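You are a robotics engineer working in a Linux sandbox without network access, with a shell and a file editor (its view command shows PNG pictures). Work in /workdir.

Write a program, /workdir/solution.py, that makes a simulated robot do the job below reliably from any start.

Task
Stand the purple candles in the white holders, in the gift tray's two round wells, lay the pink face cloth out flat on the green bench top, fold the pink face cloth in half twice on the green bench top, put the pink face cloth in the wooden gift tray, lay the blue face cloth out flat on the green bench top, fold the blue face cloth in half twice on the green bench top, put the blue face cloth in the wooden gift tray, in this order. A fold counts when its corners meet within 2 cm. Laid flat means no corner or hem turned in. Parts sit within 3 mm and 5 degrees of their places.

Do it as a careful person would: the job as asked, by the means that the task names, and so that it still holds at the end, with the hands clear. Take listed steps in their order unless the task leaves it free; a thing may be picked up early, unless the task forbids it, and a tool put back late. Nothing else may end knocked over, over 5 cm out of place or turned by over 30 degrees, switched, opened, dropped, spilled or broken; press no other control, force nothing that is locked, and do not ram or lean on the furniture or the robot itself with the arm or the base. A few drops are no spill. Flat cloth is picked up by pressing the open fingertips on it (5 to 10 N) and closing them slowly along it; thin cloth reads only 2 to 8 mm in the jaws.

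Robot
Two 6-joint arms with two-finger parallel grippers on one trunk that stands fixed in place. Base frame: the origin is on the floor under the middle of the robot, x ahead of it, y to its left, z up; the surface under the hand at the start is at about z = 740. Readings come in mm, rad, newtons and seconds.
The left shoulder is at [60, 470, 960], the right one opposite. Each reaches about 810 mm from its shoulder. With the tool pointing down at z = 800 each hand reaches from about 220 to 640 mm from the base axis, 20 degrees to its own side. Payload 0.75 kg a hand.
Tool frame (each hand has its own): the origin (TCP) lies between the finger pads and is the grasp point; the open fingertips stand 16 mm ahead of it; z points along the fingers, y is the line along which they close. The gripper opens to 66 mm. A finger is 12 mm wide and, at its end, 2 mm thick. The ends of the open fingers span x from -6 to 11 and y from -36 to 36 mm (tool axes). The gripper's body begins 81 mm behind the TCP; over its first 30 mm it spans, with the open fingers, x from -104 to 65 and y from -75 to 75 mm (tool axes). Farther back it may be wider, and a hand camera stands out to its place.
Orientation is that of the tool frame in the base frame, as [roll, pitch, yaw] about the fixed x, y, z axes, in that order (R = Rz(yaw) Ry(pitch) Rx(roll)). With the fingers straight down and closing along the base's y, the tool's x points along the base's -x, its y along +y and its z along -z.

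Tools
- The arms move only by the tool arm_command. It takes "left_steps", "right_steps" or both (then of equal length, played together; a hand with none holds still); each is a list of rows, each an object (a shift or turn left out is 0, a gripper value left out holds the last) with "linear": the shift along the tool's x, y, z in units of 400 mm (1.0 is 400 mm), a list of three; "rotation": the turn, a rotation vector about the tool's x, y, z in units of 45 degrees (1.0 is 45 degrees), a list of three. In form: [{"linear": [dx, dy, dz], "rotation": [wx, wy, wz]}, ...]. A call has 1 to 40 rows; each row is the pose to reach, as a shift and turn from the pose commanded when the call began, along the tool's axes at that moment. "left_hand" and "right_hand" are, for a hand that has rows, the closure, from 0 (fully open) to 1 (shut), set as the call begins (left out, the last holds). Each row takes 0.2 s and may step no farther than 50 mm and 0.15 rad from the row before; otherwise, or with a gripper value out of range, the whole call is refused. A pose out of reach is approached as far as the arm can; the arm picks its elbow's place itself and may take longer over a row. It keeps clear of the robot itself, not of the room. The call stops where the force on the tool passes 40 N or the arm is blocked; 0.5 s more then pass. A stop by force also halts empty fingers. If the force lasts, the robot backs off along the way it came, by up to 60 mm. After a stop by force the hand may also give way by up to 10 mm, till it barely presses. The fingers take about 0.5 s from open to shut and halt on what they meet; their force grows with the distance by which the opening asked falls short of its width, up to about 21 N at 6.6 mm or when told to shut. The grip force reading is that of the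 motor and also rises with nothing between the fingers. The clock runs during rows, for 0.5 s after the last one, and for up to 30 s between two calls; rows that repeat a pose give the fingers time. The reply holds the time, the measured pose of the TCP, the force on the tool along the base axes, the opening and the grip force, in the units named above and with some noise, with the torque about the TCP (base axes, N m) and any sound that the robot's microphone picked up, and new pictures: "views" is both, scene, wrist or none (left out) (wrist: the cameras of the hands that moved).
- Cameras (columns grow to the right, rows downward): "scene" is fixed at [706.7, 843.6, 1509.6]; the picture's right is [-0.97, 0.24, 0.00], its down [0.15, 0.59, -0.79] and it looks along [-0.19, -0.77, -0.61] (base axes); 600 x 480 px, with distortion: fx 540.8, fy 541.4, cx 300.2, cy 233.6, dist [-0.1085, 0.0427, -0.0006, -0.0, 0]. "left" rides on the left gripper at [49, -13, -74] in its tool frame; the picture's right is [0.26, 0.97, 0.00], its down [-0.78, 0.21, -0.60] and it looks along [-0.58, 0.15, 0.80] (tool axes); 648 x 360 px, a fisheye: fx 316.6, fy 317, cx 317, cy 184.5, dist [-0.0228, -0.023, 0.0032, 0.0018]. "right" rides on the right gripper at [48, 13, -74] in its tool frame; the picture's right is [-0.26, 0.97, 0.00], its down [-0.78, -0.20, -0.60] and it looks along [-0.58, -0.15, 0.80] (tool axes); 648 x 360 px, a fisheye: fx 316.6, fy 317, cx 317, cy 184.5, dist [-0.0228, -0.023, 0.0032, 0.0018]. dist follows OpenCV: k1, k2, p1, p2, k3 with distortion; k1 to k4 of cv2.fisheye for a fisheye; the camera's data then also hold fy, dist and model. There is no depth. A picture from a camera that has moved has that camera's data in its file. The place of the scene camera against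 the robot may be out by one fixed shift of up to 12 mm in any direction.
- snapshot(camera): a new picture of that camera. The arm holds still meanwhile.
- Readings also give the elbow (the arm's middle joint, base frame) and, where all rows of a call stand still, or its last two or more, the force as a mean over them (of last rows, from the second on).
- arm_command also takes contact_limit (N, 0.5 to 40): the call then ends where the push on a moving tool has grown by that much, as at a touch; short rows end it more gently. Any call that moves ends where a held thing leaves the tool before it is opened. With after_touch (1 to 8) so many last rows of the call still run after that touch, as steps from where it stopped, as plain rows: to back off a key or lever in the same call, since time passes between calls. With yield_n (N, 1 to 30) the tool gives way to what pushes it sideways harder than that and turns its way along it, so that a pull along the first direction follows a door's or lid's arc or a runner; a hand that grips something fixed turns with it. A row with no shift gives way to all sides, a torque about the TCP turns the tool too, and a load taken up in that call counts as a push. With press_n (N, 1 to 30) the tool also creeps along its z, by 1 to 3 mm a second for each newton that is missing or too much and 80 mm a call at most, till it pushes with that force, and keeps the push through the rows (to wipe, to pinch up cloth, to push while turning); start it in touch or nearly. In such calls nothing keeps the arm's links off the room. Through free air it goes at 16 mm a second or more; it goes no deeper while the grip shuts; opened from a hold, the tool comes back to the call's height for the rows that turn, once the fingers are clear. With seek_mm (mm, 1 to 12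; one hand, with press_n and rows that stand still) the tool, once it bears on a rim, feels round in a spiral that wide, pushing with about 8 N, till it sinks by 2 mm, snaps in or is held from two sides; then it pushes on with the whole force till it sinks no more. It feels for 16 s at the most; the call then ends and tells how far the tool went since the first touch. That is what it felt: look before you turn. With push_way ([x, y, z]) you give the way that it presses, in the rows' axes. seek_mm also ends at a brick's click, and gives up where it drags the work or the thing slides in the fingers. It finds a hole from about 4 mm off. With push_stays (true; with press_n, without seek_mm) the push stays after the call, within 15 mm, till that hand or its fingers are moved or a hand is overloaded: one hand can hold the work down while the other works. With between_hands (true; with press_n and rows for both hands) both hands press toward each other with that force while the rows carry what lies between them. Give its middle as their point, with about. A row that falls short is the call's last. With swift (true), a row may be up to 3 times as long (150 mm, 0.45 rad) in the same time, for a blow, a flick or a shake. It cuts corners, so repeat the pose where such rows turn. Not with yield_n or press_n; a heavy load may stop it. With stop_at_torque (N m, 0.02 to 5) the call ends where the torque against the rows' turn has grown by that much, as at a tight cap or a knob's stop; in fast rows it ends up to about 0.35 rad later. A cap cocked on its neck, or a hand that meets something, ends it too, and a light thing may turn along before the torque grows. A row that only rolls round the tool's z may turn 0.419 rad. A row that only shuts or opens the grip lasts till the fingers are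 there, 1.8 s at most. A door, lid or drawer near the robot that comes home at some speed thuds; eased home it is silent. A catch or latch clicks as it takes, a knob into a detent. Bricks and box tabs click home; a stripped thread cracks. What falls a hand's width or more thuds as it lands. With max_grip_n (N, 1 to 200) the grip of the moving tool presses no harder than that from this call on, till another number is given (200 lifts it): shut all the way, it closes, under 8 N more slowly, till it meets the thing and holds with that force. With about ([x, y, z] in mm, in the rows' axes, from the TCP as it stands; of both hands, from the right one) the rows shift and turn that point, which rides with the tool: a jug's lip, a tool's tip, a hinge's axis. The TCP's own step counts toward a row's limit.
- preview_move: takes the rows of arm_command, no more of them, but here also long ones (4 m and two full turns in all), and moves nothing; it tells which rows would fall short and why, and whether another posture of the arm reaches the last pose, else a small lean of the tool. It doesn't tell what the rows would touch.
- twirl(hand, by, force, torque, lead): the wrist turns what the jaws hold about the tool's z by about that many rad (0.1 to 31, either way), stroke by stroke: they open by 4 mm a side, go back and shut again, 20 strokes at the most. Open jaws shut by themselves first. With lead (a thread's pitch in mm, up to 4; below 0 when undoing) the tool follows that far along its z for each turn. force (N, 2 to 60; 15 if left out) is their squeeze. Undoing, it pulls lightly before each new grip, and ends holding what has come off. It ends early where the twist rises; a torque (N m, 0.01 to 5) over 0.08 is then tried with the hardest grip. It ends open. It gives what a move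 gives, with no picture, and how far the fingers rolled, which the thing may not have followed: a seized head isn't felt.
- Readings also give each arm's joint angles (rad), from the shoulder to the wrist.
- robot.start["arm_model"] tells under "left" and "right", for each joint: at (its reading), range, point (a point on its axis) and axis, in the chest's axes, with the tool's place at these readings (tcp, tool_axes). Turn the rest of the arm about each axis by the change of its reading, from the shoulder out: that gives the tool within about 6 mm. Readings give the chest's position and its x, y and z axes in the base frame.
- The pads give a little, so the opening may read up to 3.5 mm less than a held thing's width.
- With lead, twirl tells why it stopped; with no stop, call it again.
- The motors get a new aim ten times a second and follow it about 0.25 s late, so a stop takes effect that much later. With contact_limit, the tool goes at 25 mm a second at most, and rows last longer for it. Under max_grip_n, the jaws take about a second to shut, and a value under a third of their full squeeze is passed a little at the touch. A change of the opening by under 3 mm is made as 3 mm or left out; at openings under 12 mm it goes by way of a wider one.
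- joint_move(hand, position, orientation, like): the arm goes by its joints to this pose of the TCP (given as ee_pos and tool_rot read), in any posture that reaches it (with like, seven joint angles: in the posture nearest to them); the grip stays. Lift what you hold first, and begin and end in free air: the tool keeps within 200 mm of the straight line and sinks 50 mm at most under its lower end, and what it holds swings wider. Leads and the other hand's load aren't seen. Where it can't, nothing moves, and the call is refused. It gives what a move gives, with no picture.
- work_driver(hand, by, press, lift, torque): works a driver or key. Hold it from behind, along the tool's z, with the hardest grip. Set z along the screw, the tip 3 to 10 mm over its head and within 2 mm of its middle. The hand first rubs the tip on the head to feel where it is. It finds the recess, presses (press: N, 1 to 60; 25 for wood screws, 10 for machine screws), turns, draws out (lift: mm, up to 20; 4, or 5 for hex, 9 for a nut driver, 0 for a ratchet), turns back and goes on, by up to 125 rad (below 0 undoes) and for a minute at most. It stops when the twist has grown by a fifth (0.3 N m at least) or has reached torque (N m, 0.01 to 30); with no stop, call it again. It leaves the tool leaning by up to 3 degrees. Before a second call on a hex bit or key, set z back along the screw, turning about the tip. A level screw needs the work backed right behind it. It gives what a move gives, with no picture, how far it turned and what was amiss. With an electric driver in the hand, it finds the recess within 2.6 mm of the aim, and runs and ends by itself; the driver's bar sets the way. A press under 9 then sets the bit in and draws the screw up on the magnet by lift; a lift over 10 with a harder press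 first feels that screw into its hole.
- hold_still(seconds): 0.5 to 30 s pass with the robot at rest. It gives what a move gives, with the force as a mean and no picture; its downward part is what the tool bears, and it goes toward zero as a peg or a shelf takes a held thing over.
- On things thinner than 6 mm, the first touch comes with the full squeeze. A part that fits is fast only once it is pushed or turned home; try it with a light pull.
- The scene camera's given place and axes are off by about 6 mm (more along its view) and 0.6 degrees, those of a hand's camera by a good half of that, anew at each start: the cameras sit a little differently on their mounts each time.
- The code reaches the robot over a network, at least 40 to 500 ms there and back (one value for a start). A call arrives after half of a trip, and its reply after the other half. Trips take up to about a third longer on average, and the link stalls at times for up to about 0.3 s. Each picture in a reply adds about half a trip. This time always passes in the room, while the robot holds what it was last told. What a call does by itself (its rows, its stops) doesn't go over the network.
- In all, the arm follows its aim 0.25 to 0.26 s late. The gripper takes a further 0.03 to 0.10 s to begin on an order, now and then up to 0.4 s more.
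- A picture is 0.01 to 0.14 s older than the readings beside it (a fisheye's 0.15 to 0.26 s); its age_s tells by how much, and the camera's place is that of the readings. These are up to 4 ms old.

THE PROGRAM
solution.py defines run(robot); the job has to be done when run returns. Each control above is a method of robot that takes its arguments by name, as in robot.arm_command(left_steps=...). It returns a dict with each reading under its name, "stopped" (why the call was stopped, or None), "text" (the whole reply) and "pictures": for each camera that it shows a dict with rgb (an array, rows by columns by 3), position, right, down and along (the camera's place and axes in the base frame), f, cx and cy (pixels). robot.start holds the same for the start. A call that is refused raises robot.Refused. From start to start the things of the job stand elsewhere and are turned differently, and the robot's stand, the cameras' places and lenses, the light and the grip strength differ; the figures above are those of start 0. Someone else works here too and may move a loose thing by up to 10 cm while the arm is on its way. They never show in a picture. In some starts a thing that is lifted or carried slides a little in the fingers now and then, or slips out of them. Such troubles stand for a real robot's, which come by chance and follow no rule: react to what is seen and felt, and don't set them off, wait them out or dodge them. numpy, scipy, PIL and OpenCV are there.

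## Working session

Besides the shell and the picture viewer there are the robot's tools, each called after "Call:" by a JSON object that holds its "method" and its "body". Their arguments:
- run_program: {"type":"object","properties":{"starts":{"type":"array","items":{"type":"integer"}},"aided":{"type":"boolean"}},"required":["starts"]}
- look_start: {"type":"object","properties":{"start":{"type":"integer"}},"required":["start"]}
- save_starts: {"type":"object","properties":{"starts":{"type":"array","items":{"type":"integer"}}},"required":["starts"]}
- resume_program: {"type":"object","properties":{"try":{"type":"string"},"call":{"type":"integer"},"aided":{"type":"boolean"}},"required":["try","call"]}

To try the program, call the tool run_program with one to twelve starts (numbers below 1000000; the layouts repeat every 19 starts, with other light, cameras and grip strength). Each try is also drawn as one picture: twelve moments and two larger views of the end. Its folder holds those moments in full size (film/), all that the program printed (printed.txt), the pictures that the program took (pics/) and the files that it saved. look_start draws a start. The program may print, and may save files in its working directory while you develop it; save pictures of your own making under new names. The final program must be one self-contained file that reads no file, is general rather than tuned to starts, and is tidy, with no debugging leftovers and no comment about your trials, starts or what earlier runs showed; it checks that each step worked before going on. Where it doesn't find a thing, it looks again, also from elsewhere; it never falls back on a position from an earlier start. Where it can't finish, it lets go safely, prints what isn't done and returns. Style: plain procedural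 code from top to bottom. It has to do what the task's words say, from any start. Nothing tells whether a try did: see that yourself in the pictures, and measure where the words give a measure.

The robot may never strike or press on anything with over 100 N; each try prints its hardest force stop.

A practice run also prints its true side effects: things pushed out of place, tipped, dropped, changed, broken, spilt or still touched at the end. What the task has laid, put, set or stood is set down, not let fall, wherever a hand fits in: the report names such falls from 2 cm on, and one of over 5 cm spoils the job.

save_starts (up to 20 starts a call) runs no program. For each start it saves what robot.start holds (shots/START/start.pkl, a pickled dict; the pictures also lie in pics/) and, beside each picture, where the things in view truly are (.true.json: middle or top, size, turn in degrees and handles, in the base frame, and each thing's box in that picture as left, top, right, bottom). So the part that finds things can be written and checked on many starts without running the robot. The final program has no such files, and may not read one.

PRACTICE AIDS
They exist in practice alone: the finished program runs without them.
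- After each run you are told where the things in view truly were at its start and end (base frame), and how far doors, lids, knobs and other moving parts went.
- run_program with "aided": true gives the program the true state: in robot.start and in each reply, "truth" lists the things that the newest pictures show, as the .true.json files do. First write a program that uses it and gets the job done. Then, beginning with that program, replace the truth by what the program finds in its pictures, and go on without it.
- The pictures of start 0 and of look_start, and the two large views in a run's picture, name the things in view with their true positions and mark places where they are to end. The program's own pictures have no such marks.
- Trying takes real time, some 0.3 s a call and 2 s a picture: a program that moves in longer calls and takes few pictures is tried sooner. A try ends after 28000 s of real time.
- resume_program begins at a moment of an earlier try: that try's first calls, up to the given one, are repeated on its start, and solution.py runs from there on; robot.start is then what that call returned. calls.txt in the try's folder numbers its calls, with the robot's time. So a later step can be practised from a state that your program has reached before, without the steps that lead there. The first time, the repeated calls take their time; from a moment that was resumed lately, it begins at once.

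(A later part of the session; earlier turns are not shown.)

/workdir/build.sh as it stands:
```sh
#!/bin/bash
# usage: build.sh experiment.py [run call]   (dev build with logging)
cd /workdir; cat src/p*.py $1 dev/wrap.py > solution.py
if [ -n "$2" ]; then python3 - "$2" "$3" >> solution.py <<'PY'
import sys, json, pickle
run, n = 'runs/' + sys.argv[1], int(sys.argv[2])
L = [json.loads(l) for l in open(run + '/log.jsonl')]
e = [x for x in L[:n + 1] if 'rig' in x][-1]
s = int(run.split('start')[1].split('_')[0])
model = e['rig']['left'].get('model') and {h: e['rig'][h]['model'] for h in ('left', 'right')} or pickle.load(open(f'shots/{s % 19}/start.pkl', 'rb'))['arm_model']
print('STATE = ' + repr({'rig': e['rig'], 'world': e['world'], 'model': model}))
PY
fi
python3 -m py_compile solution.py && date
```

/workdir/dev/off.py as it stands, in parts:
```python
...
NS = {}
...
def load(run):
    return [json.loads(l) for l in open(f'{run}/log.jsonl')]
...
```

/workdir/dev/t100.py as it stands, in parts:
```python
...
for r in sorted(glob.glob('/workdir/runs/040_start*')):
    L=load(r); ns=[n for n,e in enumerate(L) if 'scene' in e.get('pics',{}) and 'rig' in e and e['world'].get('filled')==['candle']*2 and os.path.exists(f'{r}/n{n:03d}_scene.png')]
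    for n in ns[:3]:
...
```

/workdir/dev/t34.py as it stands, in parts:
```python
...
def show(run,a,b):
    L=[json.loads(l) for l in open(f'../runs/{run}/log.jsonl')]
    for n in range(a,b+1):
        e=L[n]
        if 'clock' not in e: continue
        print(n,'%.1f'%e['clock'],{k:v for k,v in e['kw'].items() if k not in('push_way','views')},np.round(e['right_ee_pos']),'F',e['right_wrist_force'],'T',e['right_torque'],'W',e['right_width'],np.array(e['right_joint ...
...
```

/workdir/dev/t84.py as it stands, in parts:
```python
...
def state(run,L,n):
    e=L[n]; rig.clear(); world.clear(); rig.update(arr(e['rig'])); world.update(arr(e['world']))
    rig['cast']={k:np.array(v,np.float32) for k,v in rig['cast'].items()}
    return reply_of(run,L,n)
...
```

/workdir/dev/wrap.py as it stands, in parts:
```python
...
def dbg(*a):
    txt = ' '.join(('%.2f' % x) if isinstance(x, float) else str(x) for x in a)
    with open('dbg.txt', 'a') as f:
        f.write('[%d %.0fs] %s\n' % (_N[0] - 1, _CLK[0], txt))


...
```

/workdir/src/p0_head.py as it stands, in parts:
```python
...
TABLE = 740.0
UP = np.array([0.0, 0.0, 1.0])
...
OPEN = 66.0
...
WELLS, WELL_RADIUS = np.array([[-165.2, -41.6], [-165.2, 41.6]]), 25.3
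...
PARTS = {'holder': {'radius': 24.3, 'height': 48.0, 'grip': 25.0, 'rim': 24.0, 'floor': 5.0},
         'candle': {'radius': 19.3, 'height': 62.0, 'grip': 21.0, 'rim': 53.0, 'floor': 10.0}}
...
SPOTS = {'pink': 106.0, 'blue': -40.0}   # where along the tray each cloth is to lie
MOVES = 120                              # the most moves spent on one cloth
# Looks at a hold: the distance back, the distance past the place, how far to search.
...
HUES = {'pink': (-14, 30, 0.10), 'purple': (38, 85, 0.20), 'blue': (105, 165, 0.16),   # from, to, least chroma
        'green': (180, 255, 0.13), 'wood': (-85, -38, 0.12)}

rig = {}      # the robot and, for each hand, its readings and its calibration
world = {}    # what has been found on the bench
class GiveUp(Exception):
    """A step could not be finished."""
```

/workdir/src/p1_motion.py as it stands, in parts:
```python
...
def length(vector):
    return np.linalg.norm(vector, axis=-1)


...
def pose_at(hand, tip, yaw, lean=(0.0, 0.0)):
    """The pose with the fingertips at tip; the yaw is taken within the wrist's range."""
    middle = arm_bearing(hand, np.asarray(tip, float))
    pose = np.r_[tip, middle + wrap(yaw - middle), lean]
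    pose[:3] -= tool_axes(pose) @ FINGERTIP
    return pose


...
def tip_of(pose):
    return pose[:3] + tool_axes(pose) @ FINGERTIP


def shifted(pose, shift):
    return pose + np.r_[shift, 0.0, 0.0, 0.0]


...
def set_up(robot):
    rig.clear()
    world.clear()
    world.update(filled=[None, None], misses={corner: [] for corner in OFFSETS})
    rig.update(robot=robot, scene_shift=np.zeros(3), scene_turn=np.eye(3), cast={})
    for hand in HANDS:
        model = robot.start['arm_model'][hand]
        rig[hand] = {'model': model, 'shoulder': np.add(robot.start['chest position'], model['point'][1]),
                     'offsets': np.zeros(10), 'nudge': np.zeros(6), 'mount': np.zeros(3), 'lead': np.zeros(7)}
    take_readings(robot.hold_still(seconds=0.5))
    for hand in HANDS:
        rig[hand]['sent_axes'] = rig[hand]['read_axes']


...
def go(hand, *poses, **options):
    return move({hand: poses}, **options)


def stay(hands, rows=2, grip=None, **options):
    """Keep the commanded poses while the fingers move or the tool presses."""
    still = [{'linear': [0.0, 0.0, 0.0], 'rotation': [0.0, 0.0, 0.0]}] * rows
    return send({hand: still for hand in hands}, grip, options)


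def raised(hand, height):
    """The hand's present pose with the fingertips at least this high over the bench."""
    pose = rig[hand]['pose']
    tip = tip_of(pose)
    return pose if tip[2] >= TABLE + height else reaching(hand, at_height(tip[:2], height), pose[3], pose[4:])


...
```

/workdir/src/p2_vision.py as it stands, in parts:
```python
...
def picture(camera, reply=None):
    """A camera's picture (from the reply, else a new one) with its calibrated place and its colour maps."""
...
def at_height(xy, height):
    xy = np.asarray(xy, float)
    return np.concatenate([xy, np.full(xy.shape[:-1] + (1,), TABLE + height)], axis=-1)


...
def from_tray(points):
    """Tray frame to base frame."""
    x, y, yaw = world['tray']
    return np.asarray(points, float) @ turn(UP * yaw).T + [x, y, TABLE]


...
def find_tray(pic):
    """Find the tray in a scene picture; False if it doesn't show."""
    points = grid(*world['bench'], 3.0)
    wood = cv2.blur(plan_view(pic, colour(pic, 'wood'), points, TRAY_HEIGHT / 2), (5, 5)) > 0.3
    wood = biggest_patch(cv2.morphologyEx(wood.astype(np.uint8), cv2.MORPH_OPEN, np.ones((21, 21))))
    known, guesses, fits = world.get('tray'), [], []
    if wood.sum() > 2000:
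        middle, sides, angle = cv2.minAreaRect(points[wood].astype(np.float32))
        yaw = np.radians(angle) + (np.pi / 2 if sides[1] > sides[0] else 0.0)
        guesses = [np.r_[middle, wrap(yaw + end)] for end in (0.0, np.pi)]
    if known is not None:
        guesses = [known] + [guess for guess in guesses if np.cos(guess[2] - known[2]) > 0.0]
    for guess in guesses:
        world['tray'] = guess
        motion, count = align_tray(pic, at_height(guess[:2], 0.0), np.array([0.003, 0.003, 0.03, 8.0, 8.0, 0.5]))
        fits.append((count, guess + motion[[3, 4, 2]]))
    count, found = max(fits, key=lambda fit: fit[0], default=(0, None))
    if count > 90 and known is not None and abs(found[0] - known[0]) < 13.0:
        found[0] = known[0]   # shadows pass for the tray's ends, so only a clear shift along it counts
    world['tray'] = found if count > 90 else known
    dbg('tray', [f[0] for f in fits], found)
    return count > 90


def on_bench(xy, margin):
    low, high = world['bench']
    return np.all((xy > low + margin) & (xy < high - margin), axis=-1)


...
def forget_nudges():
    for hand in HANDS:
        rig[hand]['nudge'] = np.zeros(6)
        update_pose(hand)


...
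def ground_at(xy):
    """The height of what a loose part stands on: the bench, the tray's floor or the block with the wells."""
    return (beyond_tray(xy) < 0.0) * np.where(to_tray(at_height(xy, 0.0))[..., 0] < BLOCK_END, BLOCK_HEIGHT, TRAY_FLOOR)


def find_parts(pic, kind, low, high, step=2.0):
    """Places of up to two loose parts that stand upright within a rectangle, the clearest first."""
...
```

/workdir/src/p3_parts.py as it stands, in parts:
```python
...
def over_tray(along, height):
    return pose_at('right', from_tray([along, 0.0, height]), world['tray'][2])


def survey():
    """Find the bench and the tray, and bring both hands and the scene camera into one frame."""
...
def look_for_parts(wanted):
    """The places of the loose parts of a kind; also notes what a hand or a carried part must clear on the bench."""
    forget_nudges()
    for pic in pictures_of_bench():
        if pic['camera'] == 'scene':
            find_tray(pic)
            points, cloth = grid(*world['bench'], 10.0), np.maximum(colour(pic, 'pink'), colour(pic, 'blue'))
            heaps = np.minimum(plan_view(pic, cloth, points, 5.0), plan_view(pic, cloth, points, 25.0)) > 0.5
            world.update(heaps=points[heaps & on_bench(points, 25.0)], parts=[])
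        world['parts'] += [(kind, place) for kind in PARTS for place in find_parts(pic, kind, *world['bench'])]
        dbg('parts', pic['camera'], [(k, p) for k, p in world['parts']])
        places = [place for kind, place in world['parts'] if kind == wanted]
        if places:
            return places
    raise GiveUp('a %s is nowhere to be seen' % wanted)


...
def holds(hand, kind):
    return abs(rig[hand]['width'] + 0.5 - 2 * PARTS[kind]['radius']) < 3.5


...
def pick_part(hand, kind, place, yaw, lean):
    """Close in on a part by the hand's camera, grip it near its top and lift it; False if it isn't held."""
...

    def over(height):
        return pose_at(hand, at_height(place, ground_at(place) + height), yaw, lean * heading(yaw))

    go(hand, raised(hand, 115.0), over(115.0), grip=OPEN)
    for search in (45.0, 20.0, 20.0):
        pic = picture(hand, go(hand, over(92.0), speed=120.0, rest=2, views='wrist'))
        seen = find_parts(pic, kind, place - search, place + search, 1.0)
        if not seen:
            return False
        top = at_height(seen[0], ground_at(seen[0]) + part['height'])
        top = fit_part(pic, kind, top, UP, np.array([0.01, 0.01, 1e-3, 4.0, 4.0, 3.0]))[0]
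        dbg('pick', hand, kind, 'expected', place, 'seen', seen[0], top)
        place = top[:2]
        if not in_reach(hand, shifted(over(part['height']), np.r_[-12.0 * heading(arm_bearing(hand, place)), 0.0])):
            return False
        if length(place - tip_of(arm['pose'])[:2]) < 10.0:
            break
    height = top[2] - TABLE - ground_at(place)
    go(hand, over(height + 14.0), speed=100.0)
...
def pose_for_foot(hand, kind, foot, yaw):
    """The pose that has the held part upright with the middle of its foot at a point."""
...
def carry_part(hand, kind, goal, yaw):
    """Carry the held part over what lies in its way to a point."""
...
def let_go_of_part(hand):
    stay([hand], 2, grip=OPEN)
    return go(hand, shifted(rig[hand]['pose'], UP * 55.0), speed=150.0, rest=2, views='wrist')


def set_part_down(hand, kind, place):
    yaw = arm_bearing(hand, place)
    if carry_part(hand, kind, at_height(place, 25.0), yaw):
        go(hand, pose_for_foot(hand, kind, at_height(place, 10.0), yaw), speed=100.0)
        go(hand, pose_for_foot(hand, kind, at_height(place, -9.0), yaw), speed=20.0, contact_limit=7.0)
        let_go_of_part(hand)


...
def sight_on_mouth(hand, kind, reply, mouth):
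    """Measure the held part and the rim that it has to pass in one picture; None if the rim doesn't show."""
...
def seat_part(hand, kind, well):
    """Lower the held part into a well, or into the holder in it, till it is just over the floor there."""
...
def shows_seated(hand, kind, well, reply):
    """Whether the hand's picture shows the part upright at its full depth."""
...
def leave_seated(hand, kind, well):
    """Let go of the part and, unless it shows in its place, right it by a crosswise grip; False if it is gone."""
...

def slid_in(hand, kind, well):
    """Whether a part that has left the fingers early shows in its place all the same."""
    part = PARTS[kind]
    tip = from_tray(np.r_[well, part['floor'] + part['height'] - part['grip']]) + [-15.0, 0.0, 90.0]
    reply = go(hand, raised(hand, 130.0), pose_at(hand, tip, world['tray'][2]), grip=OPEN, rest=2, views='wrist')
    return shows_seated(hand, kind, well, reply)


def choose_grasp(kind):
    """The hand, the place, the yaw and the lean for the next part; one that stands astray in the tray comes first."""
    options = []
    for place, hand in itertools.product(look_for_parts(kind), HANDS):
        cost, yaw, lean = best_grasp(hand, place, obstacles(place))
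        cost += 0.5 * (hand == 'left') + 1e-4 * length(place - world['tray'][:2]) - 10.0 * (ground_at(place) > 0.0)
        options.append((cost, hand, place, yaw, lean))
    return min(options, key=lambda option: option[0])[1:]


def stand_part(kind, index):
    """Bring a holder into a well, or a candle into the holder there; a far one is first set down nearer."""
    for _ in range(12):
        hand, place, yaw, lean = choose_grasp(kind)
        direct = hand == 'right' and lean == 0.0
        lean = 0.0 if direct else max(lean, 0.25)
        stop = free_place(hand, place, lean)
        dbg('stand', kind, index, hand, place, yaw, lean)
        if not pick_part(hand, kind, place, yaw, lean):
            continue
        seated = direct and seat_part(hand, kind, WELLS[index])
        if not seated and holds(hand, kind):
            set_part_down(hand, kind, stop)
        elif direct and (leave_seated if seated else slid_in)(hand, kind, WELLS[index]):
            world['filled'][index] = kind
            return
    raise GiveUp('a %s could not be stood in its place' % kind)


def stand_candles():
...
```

View /workdir/view/a.png

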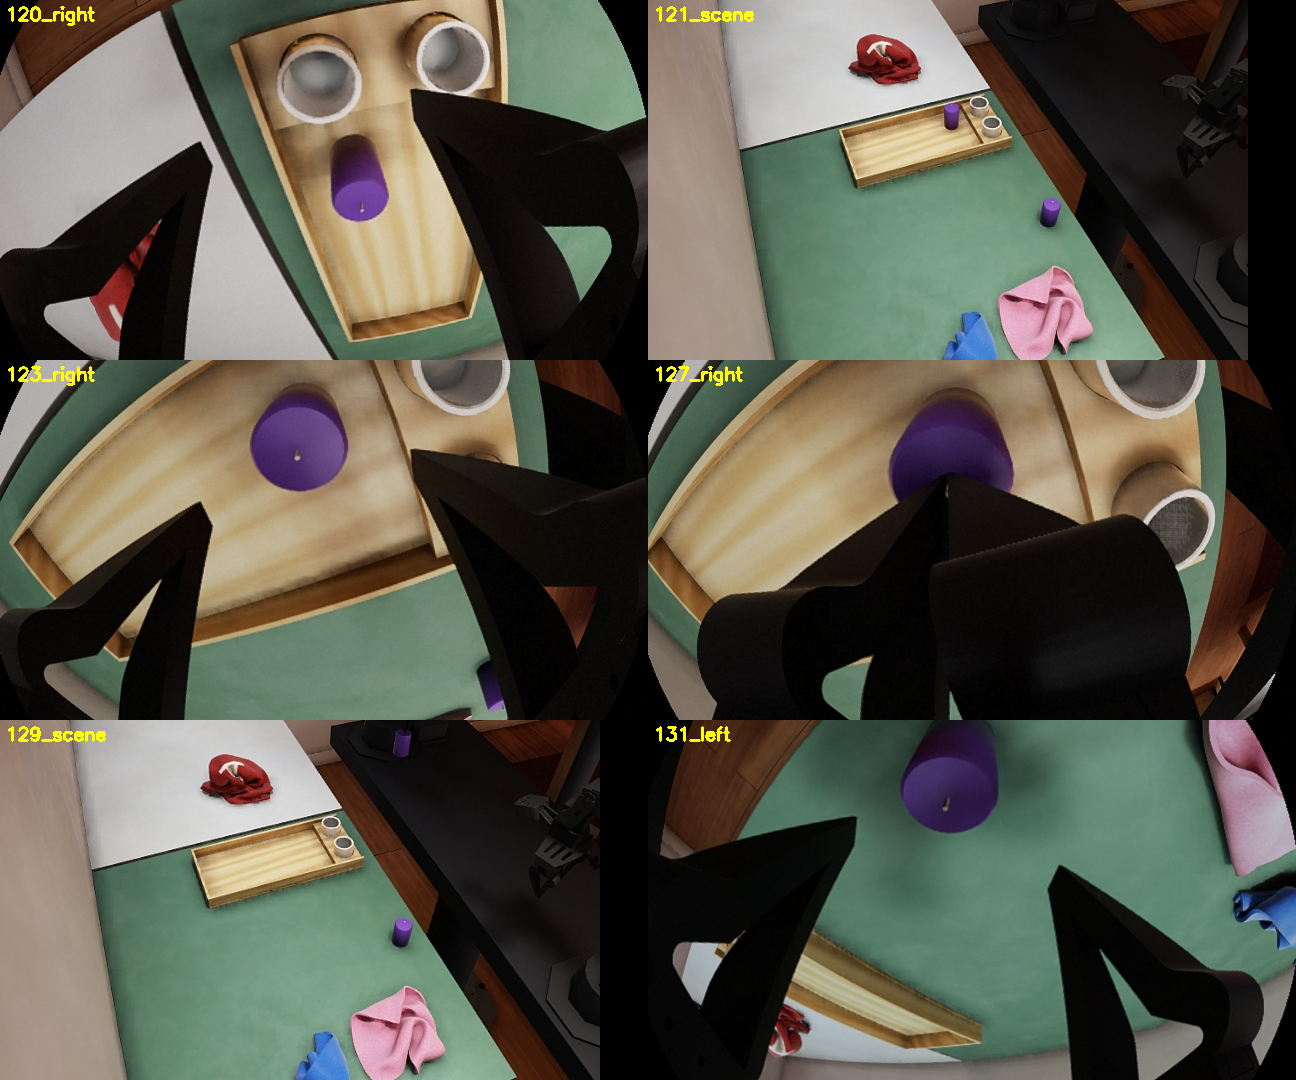

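```bash
cd /workdir; python3 - <<'E'
import re
def sub(f,a,b):
    s=open(f).read(); assert s.count(a)==1,(f,a,s.count(a)); open(f,'w').write(s.replace(a,b))
sub('src/p0_head.py',"MOVES = 120                              #","MOVES = 100                              #")
sub('src/p0_head.py',"'wood': (-85, -38, 0.12)}","'wood': (-97, -38, 0.12)}")
sub('src/p1_motion.py',"world.update(filled=[None, None], misses=","world.update(filled=[None, None], astray=[], in_vain=[], misses=")
sub('src/p2_vision.py','''    """Find the tray in a scene picture; False if it doesn't show."""''','''    """Find the tray in a picture; False if it doesn't show."""''')
sub('src/p2_vision.py',"cv2.morphologyEx(wood.astype(np.uint8), cv2.MORPH_OPEN, np.ones((21, 21))))","cv2.morphologyEx(binary_fill_holes(wood).astype(np.uint8), cv2.MORPH_OPEN, np.ones((21, 21))))")
sub('src/p2_vision.py',"    if count > 90 and known is not None and abs(found[0] - known[0]) < 13.0:","    if count > 90 and known is not None and pic['camera'] == 'scene' and abs(found[0] - known[0]) < 13.0:")
sub('src/p3_parts.py',"world.update(heaps=points[heaps & on_bench(points, 25.0)], parts=[])","world.update(heaps=points[heaps & on_bench(points, 25.0)], parts=world['astray'], astray=[])")
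sub('src/p3_parts.py',"        places = [place for kind, place in world['parts'] if kind == wanted]\n",
"""        places = [place for kind, place in world['parts']
                  if kind == wanted and sum(length(place - other) < 20.0 for other in world['in_vain']) < 2]
""")
sub('src/p3_parts.py',"""        if not seen:
            return False
        top = at_height(seen[0]""","""        if not seen:
            world['in_vain'].append(place)
            return False
        top = at_height(seen[0]""")
s=open('src/p3_parts.py').read()
a=s.index('def slid_in'); b=s.index('def choose_grasp')
s=s[:a]+'''def open_low(hand, kind):
    """Open fingers that have lost their part; as they may have shut on a candle's wick, no higher than it stands."""
    tip = tip_of(rig[hand]['pose'])
    room = tip[2] - TABLE - ground_at(tip[:2]) - PARTS[kind]['height'] - 12.0
    if kind == 'candle' and room > 0.0:
        go(hand, shifted(rig[hand]['pose'], -UP * room), speed=25.0, contact_limit=5.0)
    let_go_of_part(hand)


def find_tray_from_above(hand):
    """Find the tray anew by the hand's camera: a part that didn't go in may have pushed it."""
    forget_nudges()
    find_tray(picture(hand, go(hand, raised(hand, 130.0), over_tray(-200.0, 160.0), rest=2, views='wrist')))


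def slid_in(hand, kind, well):
    """Whether a part that has left the fingers early shows in its place; notes it if it stands astray in the tray."""
    part, place = PARTS[kind], from_tray(np.r_[well, 0.0])[:2]
    tip = at_height(place - [15.0, 0.0], part['floor'] + part['height'] - part['grip'] + 90.0)
    reply = go(hand, pose_at(hand, tip, world['tray'][2]), rest=2, views='wrist')
    if shows_seated(hand, kind, well, reply):
        return True
    seen = find_parts(picture(hand, reply), kind, place - 120.0, place + 120.0)
    world['astray'] = [(kind, stray) for stray in seen if ground_at(stray) > 0.0]
    return False


'''+s[b:]
a=s.index("        if not pick_part(hand, kind, place, yaw, lean):\n"); b=s.index("    raise GiveUp('a %s could not be stood")
s=s[:a]+'''        brought = pick_part(hand, kind, place, yaw, lean) and direct
        seated = brought and seat_part(hand, kind, WELLS[index])
        if seated:
            seated = leave_seated(hand, kind, WELLS[index])
        else:
            slipped = not holds(hand, kind)
            if not slipped:
                set_part_down(hand, kind, stop)
            if rig[hand]['width'] < OPEN - 6.0:
                open_low(hand, kind)
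            if brought:
                find_tray_from_above(hand)
                seated = slipped and slid_in(hand, kind, WELLS[index])
        if seated:
            world['filled'][index] = kind
            return
'''+s[b:]
open('src/p3_parts.py','w').write(s)
E
./build.sh /dev/null; cat dev/t101.py | head -40; cat dev/off.py | head -60; ls shots | tr '\n' ' '
```

```text
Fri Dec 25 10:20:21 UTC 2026
"""new find_parts against the old one on stored pictures of the candle stage"""
from t84 import *
from multiprocessing import Pool
old=open('/workdir/src_041/p2_vision.py').read(); a=old.index('def find_parts'); b=old.index('def part_edges')
exec(old[a:b].replace('def find_parts','def find_old'),NS)
def one(r):
    L=load(r); out=[]; cnt=0
    for n,e in enumerate(L):
        if 'rig' not in e or 'offsets' not in e['rig'].get('left',{}) or 'tray' not in e.get('world',{}) or 'parts' not in e['world']: continue
        if e['world'].get('filled')==['candle']*2: break
        for cam in e['pics']:
            if not os.path.exists(f'{r}/n{n:03d}_{cam}.png'): continue
            rep=state(r,L,n); take_readings(rep); pic=picture(cam,rep)
            if cam=='scene': box=(*world['bench'],2.0)
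            else:
                t=tip_of(rig[cam]['pose'])
                if abs(t[2]-832)>8 or rig[cam]['width']<60 or not 0<beyond_tray(t[:2])<70: continue
                box=(t[:2]-45,t[:2]+45,1.0)
            for kind in PARTS:
                A,B=NS['find_old'](pic,kind,*box),find_parts(pic,kind,*box); cnt+=1
                if len(A)!=len(B) or any(length(x-y)>1 for x,y in zip(A,B)): out.append((r[-12:],n,cam,kind,world['filled'],np.round(A).tolist(),np.round(B).tolist(),[float(ground_at(x)) for x in B]))
    return cnt,out
if __name__=='__main__':
    runs=[r for k in ('040','039') for r in sorted(glob.glob(f'/workdir/runs/{k}_start*')) if os.path.exists(r+'/log.jsonl')]
    with Pool(2) as p: R=p.map(one,runs)
    print(len(runs),sum(c for c,_ in R),sum(len(o) for _,o in R))
    for _,o in R:
        for x in o: print(*x)
"""offline helpers: load the program's parts with a fake robot"""
import os, sys, json, pickle, glob, numpy as np, cv2
np.set_printoptions(precision=2, suppress=True, linewidth=160)
NS = {}
VERBOSE = [False]
def dbg(*a, **k):
    if VERBOSE[0]: print(*a)
NS['V']={'pinch':'B'}; NS['dbg'] = dbg; NS['dump'] = lambda *a, **k: None
for f in sorted(glob.glob('/workdir/' + os.environ.get('SRC', 'src') + '/p*.py')):
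    exec(compile(open(f).read(), f, 'exec'), NS)
globals().update({k: v for k, v in NS.items() if not k.startswith('__')})
class Fake:
    def __init__(s, start): s.start = start
    def hold_still(s, seconds): return s.start
def start_of(s):
    return pickle.load(open(f'/workdir/shots/{s if os.path.exists(f"/workdir/shots/{s}") else s % 19}/start.pkl', 'rb'))
def truth_of(s):
    T = {}
    for c in ('scene', 'left', 'right'):
        for t in json.load(open(f'/workdir/shots/{s if os.path.exists(f"/workdir/shots/{s}") else s % 19}/pics/000_{c}.true.json'))['things']:
            t.pop('box', None)
            if t not in T.setdefault(t['name'], []): T[t['name']].append(t)
    return T
def load(run):
    return [json.loads(l) for l in open(f'{run}/log.jsonl')]
def reply_of(run, L, n):
    r = dict(L[n]); r['pictures'] = {}
    for cam, d in r['pics'].items():
        c = {k: (np.array(v) if isinstance(v, list) else v) for k, v in d.items()}
        c['rgb'] = cv2.imread(f'{run}/n{n:03d}_{cam}.png')[:, :, ::-1].copy()
        r['pictures'][cam] = c
    return r
def draw(pic, pts, col=(0, 0, 255), im=None, k=1):
    im = cv2.resize(pic['rgb'][:, :, ::-1].copy(), None, fx=k, fy=k, interpolation=cv2.INTER_CUBIC) if im is None else im
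    for p in project(pic, np.asarray(pts).reshape(-1, 3)):
        cv2.circle(im, (int(round((p[0] + .5) * k - .5)), int(round((p[1] + .5) * k - .5))), 1, col, -1)
    return im
def tile(ims, cols, out='/workdir/view/a.png'):
    h, w = max(i.shape[0] for i in ims), max(i.shape[1] for i in ims)
    ims = [np.pad(i, ((0, h - i.shape[0]), (0, w - i.shape[1]), (0, 0))) for i in ims]
    while len(ims) % cols: ims.append(ims[0] * 0)
    cv2.imwrite(out, np.vstack([np.hstack(ims[k:k + cols]) for k in range(0, len(ims), cols)]))
0 1 10 100 101 102 103 104 105 106 107 108 109 11 110 111 112 113 114 115 116 117 118 119 12 120 121 122 123 124 125 126 127 128 129 13 130 131 132 133 134 135 136 137 138 139 14 140 141 142 143 144 145 146 147 148 149 15 150 151 152 153 154 155 156 157 158 159 16 160 161 162 163 164 165 166 167 168 169 17 170 171 172 173 174 175 176 18 2 20 3 35 36 4 5 6 7 8 9 
```

```bash
cd /workdir; python3 - <<'E'
def sub(f,a,b):
    s=open(f).read(); assert s.count(a)==1,(f,a,s.count(a)); open(f,'w').write(s.replace(a,b))
sub('src/p3_parts.py','''    """Open fingers that have lost their part; as they may have shut on a candle's wick, no higher than it stands."""
    tip = tip_of(rig[hand]['pose'])
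    room = tip[2] - TABLE - ground_at(tip[:2]) - PARTS[kind]['height'] - 12.0
    if kind == 'candle' and room > 0.0:
''','''    """Open the fingers low over the ground after a slip: they may still have the part askew, or by its wick."""
    tip = tip_of(rig[hand]['pose'])
    hanging = PARTS[kind]['height'] + 12.0 if rig[hand]['width'] < 10.0 else 20.0
    room = tip[2] - TABLE - ground_at(tip[:2]) - hanging
    if room > 0.0:
''')
E
grep -n "'wood'" src/*.py
cat > dev/t109.py <<'E'
"""find_tray at the first look, old and new, on all logged runs' survey pictures"""
from t84 import *
from multiprocessing import Pool
old=open('/workdir/src_041/p2_vision.py').read(); a=old.index('def find_tray'); b=old.index('def on_bench')
exec(old[a:b].replace('def find_tray','def find_old'),NS)
def one(r):
    L=load(r)
    for n,e in enumerate(L[:6]):
        if 'rig' in e and 'bench' in e.get('world',{}) and 'scene' in e['pics'] and os.path.exists(f'{r}/n{n:03d}_scene.png'): break
    else: return None
    out=[]
    for f,h in ((NS['find_old'],-85),(find_tray,-97)):
        HUES['wood']=(h,-38,0.12)
        pic=picture('scene',state(r,L,n)); world.pop('tray',None)
        out.append(world['tray'].copy() if f(pic) else None)
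    return r[-14:],out
if __name__=='__main__':
    runs=[r for k in ('042','040','039','038','037') for r in sorted(glob.glob(f'/workdir/runs/{k}_start*')) if os.path.exists(r+'/log.jsonl')]
    with Pool(2) as p: R=[x for x in p.map(one,runs) if x]
    for r,(a,b) in R: print(r, a, None if a is None or b is None else (b-a)*[1,1,57.3], b if a is None else '')
E
cd dev; time timeout 200 python3 t109.py
```

```text
src/p0_head.py:65:        'green': (180, 255, 0.13), 'wood': (-97, -38, 0.12)}
src/p2_vision.py:173:    woodness = (colour(pic, 'wood') - colour(pic, 'green')) * (1.0 if hidden is None else ~hidden)
src/p2_vision.py:217:    wood = cv2.blur(plan_view(pic, colour(pic, 'wood'), points, TRAY_HEIGHT / 2), (5, 5)) > 0.3
uns/042_start0 [ 479.57 -293.15   -0.  ] [-0.02 -0.06  0.  ] 
uns/042_start1 [ 492.11 -296.      0.  ] [-0.09 -0.14 -0.07] 
uns/042_start2 [ 471.73 -205.15   -0.01] [ 0.02 -0.02 -0.01] 
uns/042_start3 [ 487.51 -304.4     0.  ] [ 0.13  0.06 -0.04] 
uns/042_start4 [ 492.9  -180.12   -0.01] [-0.04 -0.04  0.02] 
uns/042_start5 None None [ 497.22 -289.39   -0.01]
uns/042_start6 [ 481.69 -302.76    0.  ] [-0.03  0.06 -0.01] 
uns/042_start7 [ 488.86 -288.16    0.01] [ 0.04 -0.04 -0.02] 
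uns/042_start8 [ 484.18 -182.28    0.  ] [-0.  0.  0.] 
uns/042_start9 [ 477.48 -202.81    0.  ] [-0.02 -0.   -0.02] 
s/040_start307 [ 492.13 -283.22   -0.  ] [-0.03  0.    0.  ] 
s/040_start308 [ 491.54 -196.99   -0.  ] [ 0.1  -0.   -0.01] 
s/040_start309 [ 501.86 -277.24   -0.  ] [-0.03 -0.07  0.02] 
s/040_start310 [ 489.56 -300.61    0.  ] [-0.01 -0.    0.03] 
s/040_start311 [ 484.26 -276.22    0.  ] [-0.04  0.01  0.01] 
s/040_start312 [ 480.56 -174.      0.  ] [ 0.16 -0.05  0.03] 
s/040_start313 [ 486.9  -209.94    0.01] [-0.06  0.04  0.02] 
s/040_start314 [ 490.54 -241.06   -0.  ] [-0.08  0.1  -0.03] 
s/040_start315 [ 500.77 -281.76   -0.  ] [-0.01 -0.1  -0.02] 
s/040_start316 [ 489.44 -329.24   -0.  ] [0. 0. 0.] 
s/040_start317 [ 497.52 -282.12    0.  ] [-0.08  0.1  -0.01] 
s/040_start318 [ 507.57 -297.32    0.02] [ 0.01 -0.07  0.  ] 
s/039_start200 [ 490.54 -242.48    0.01] [-0.01 -0.   -0.01] 
s/039_start201 [ 503.94 -281.44   -0.01] [-0.21 -0.09  0.01] 
s/039_start202 [ 482.51 -341.4    -0.  ] [-0.07  0.02 -0.01] 
s/039_start203 [ 484.29 -276.15    0.  ] [ 0.06  0.02 -0.  ] 
s/039_start204 [ 503.01 -277.04   -0.01] [ 0.   -0.08 -0.02] 
s/039_start205 [ 489.96 -284.89   -0.  ] [-0.04  0.04  0.02] 
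s/039_start206 [ 493.18 -189.02    0.  ] [ 0.04  0.02 -0.  ] 
s/039_start207 [ 495.41 -285.88   -0.  ] [ 0.   -0.01 -0.  ] 
s/039_start208 [ 483.02 -273.03    0.01] [-0.01 -0.09  0.02] 
s/039_start209 [ 495.65 -294.14    0.  ] [ 0.01 -0.03 -0.  ] 
s/039_start210 [ 498.47 -291.12   -0.  ] [ 0.08 -0.07 -0.  ] 
s/039_start211 [ 486.89 -186.47   -0.  ] [0.02 0.01 0.  ] 
real	0m28.690s
user	0m52.594s
sys	0m1.012s
```

```bash
cd /workdir; ./build.sh /dev/null; (cd dev; timeout 300 python3 mock.py | tail -15); cat > dev/x7.py <<'E'


_seat = seat_part
_plan = {}


def seat_part(hand, kind, well):
    index = int(well[1] > 0)
    case = _plan.pop((kind, index), None)
    if case is None:
        return _seat(hand, kind, well)
    yaw, part = world['tray'][2], PARTS[kind]
    local = {'block': [well[0] + 8.0, well[1] + (15.0 if index else 24.0), 24.0], 'floor': [-85.0, well[1] * 0.8, 5.0],
             'in': [*well, part['rim']], 'refuse': [*well, part['rim']]}[case]
    goal = from_tray(local)
    dbg('SLIP', kind, index, case)
    if not carry_part(hand, kind, goal + UP * 22.0, yaw) or case == 'refuse':
        return False
    if case == 'in':
        reply = go(hand, pose_for_foot(hand, kind, goal + UP * 12.0, yaw), speed=80.0, rest=2, views='wrist')
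        seen = sight_on_mouth(hand, kind, reply, goal)
        goal = goal if seen is None else seen
    go(hand, pose_for_foot(hand, kind, goal + UP * 7.0, yaw), speed=80.0, rest=2)
    let_go_of_part(hand)
    stay([hand], 2, grip=0.0)
    return False


def run(robot):
    set_up(robot)
    k = int(np.asarray(robot.start['pictures']['scene']['rgb']).sum()) % 12
    _plan[('holder', k % 2)] = ['block', 'block', 'in', 'floor', 'refuse', 'block'][k % 6]
    _plan[('candle', k // 2 % 2)] = ['floor', 'in', 'refuse'][k % 3]
    print(_plan)
    try:
        survey()
        stand_candles()
        print('candles done')
    except GiveUp as problem:
        print('gave up', problem)
E
./build.sh dev/x7.py; cat dev/wrap.py | tail -30
```

```text
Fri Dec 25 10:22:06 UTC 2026
4 9 15 20 26 26 Corners look 4 mm apart after one fold.
Corners look 4 mm apart after one fold.
     lean 0.15
Corners look 12 mm apart after two folds.
     lean -0.05
Corners look 4 mm apart in the tray.
61 [True, np.True_, True, np.True_] [302.  37.] 30 42 42
Corners look 4 mm apart after one fold.
Corners look 4 mm apart after one fold.
     lean 0.15
Corners look 12 mm apart after two folds.
     lean -0.05
Corners look 4 mm apart in the tray.
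101 [True, np.True_, True, np.True_] [302.  37.] 31 42 42
4 9 15 20 26 26 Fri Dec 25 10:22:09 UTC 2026
        except Exception: return v
    return v


def resume(robot):
    rig.clear(); world.clear()
    rig.update(_arr(STATE['rig'])); world.update(_arr(STATE['world'])); rig['robot'] = robot
    for h in HANDS:
        rig[h]['model'] = STATE['model'][h]; rig[h]['lead'] = np.zeros(7)
    take_readings(robot.hold_still(seconds=0.5))
    for h in HANDS: rig[h]['sent_axes'] = rig[h]['read_axes']


def tell(name='pink', tag=''):
    if name not in TRUTH: return
    t = TRUTH[name]; c = np.array(t['own_corners'])
    dbg('TRUTH', tag, name, ' '.join('%d,%d,%d' % (p[0], p[1], p[2] - 740) for p in c), 'sides', length((c - np.roll(c, -1, 0))[:, :2]).round().astype(int).tolist(),
        'spread %d' % length(c[:, None, :2] - c[:, :2]).max(), 'open', t.get('lies_open'), 'top %d' % (t.get('top_z', 740) - 740))
    return c


_run = run


def run(robot):
    try:
        _run(_Proxy(robot))
    except Exception:
        dbg(_tb.format_exc()); print(_tb.format_exc()[-700:])
    print('real %.0f s' % (_time.time() - _T0[0]))
```

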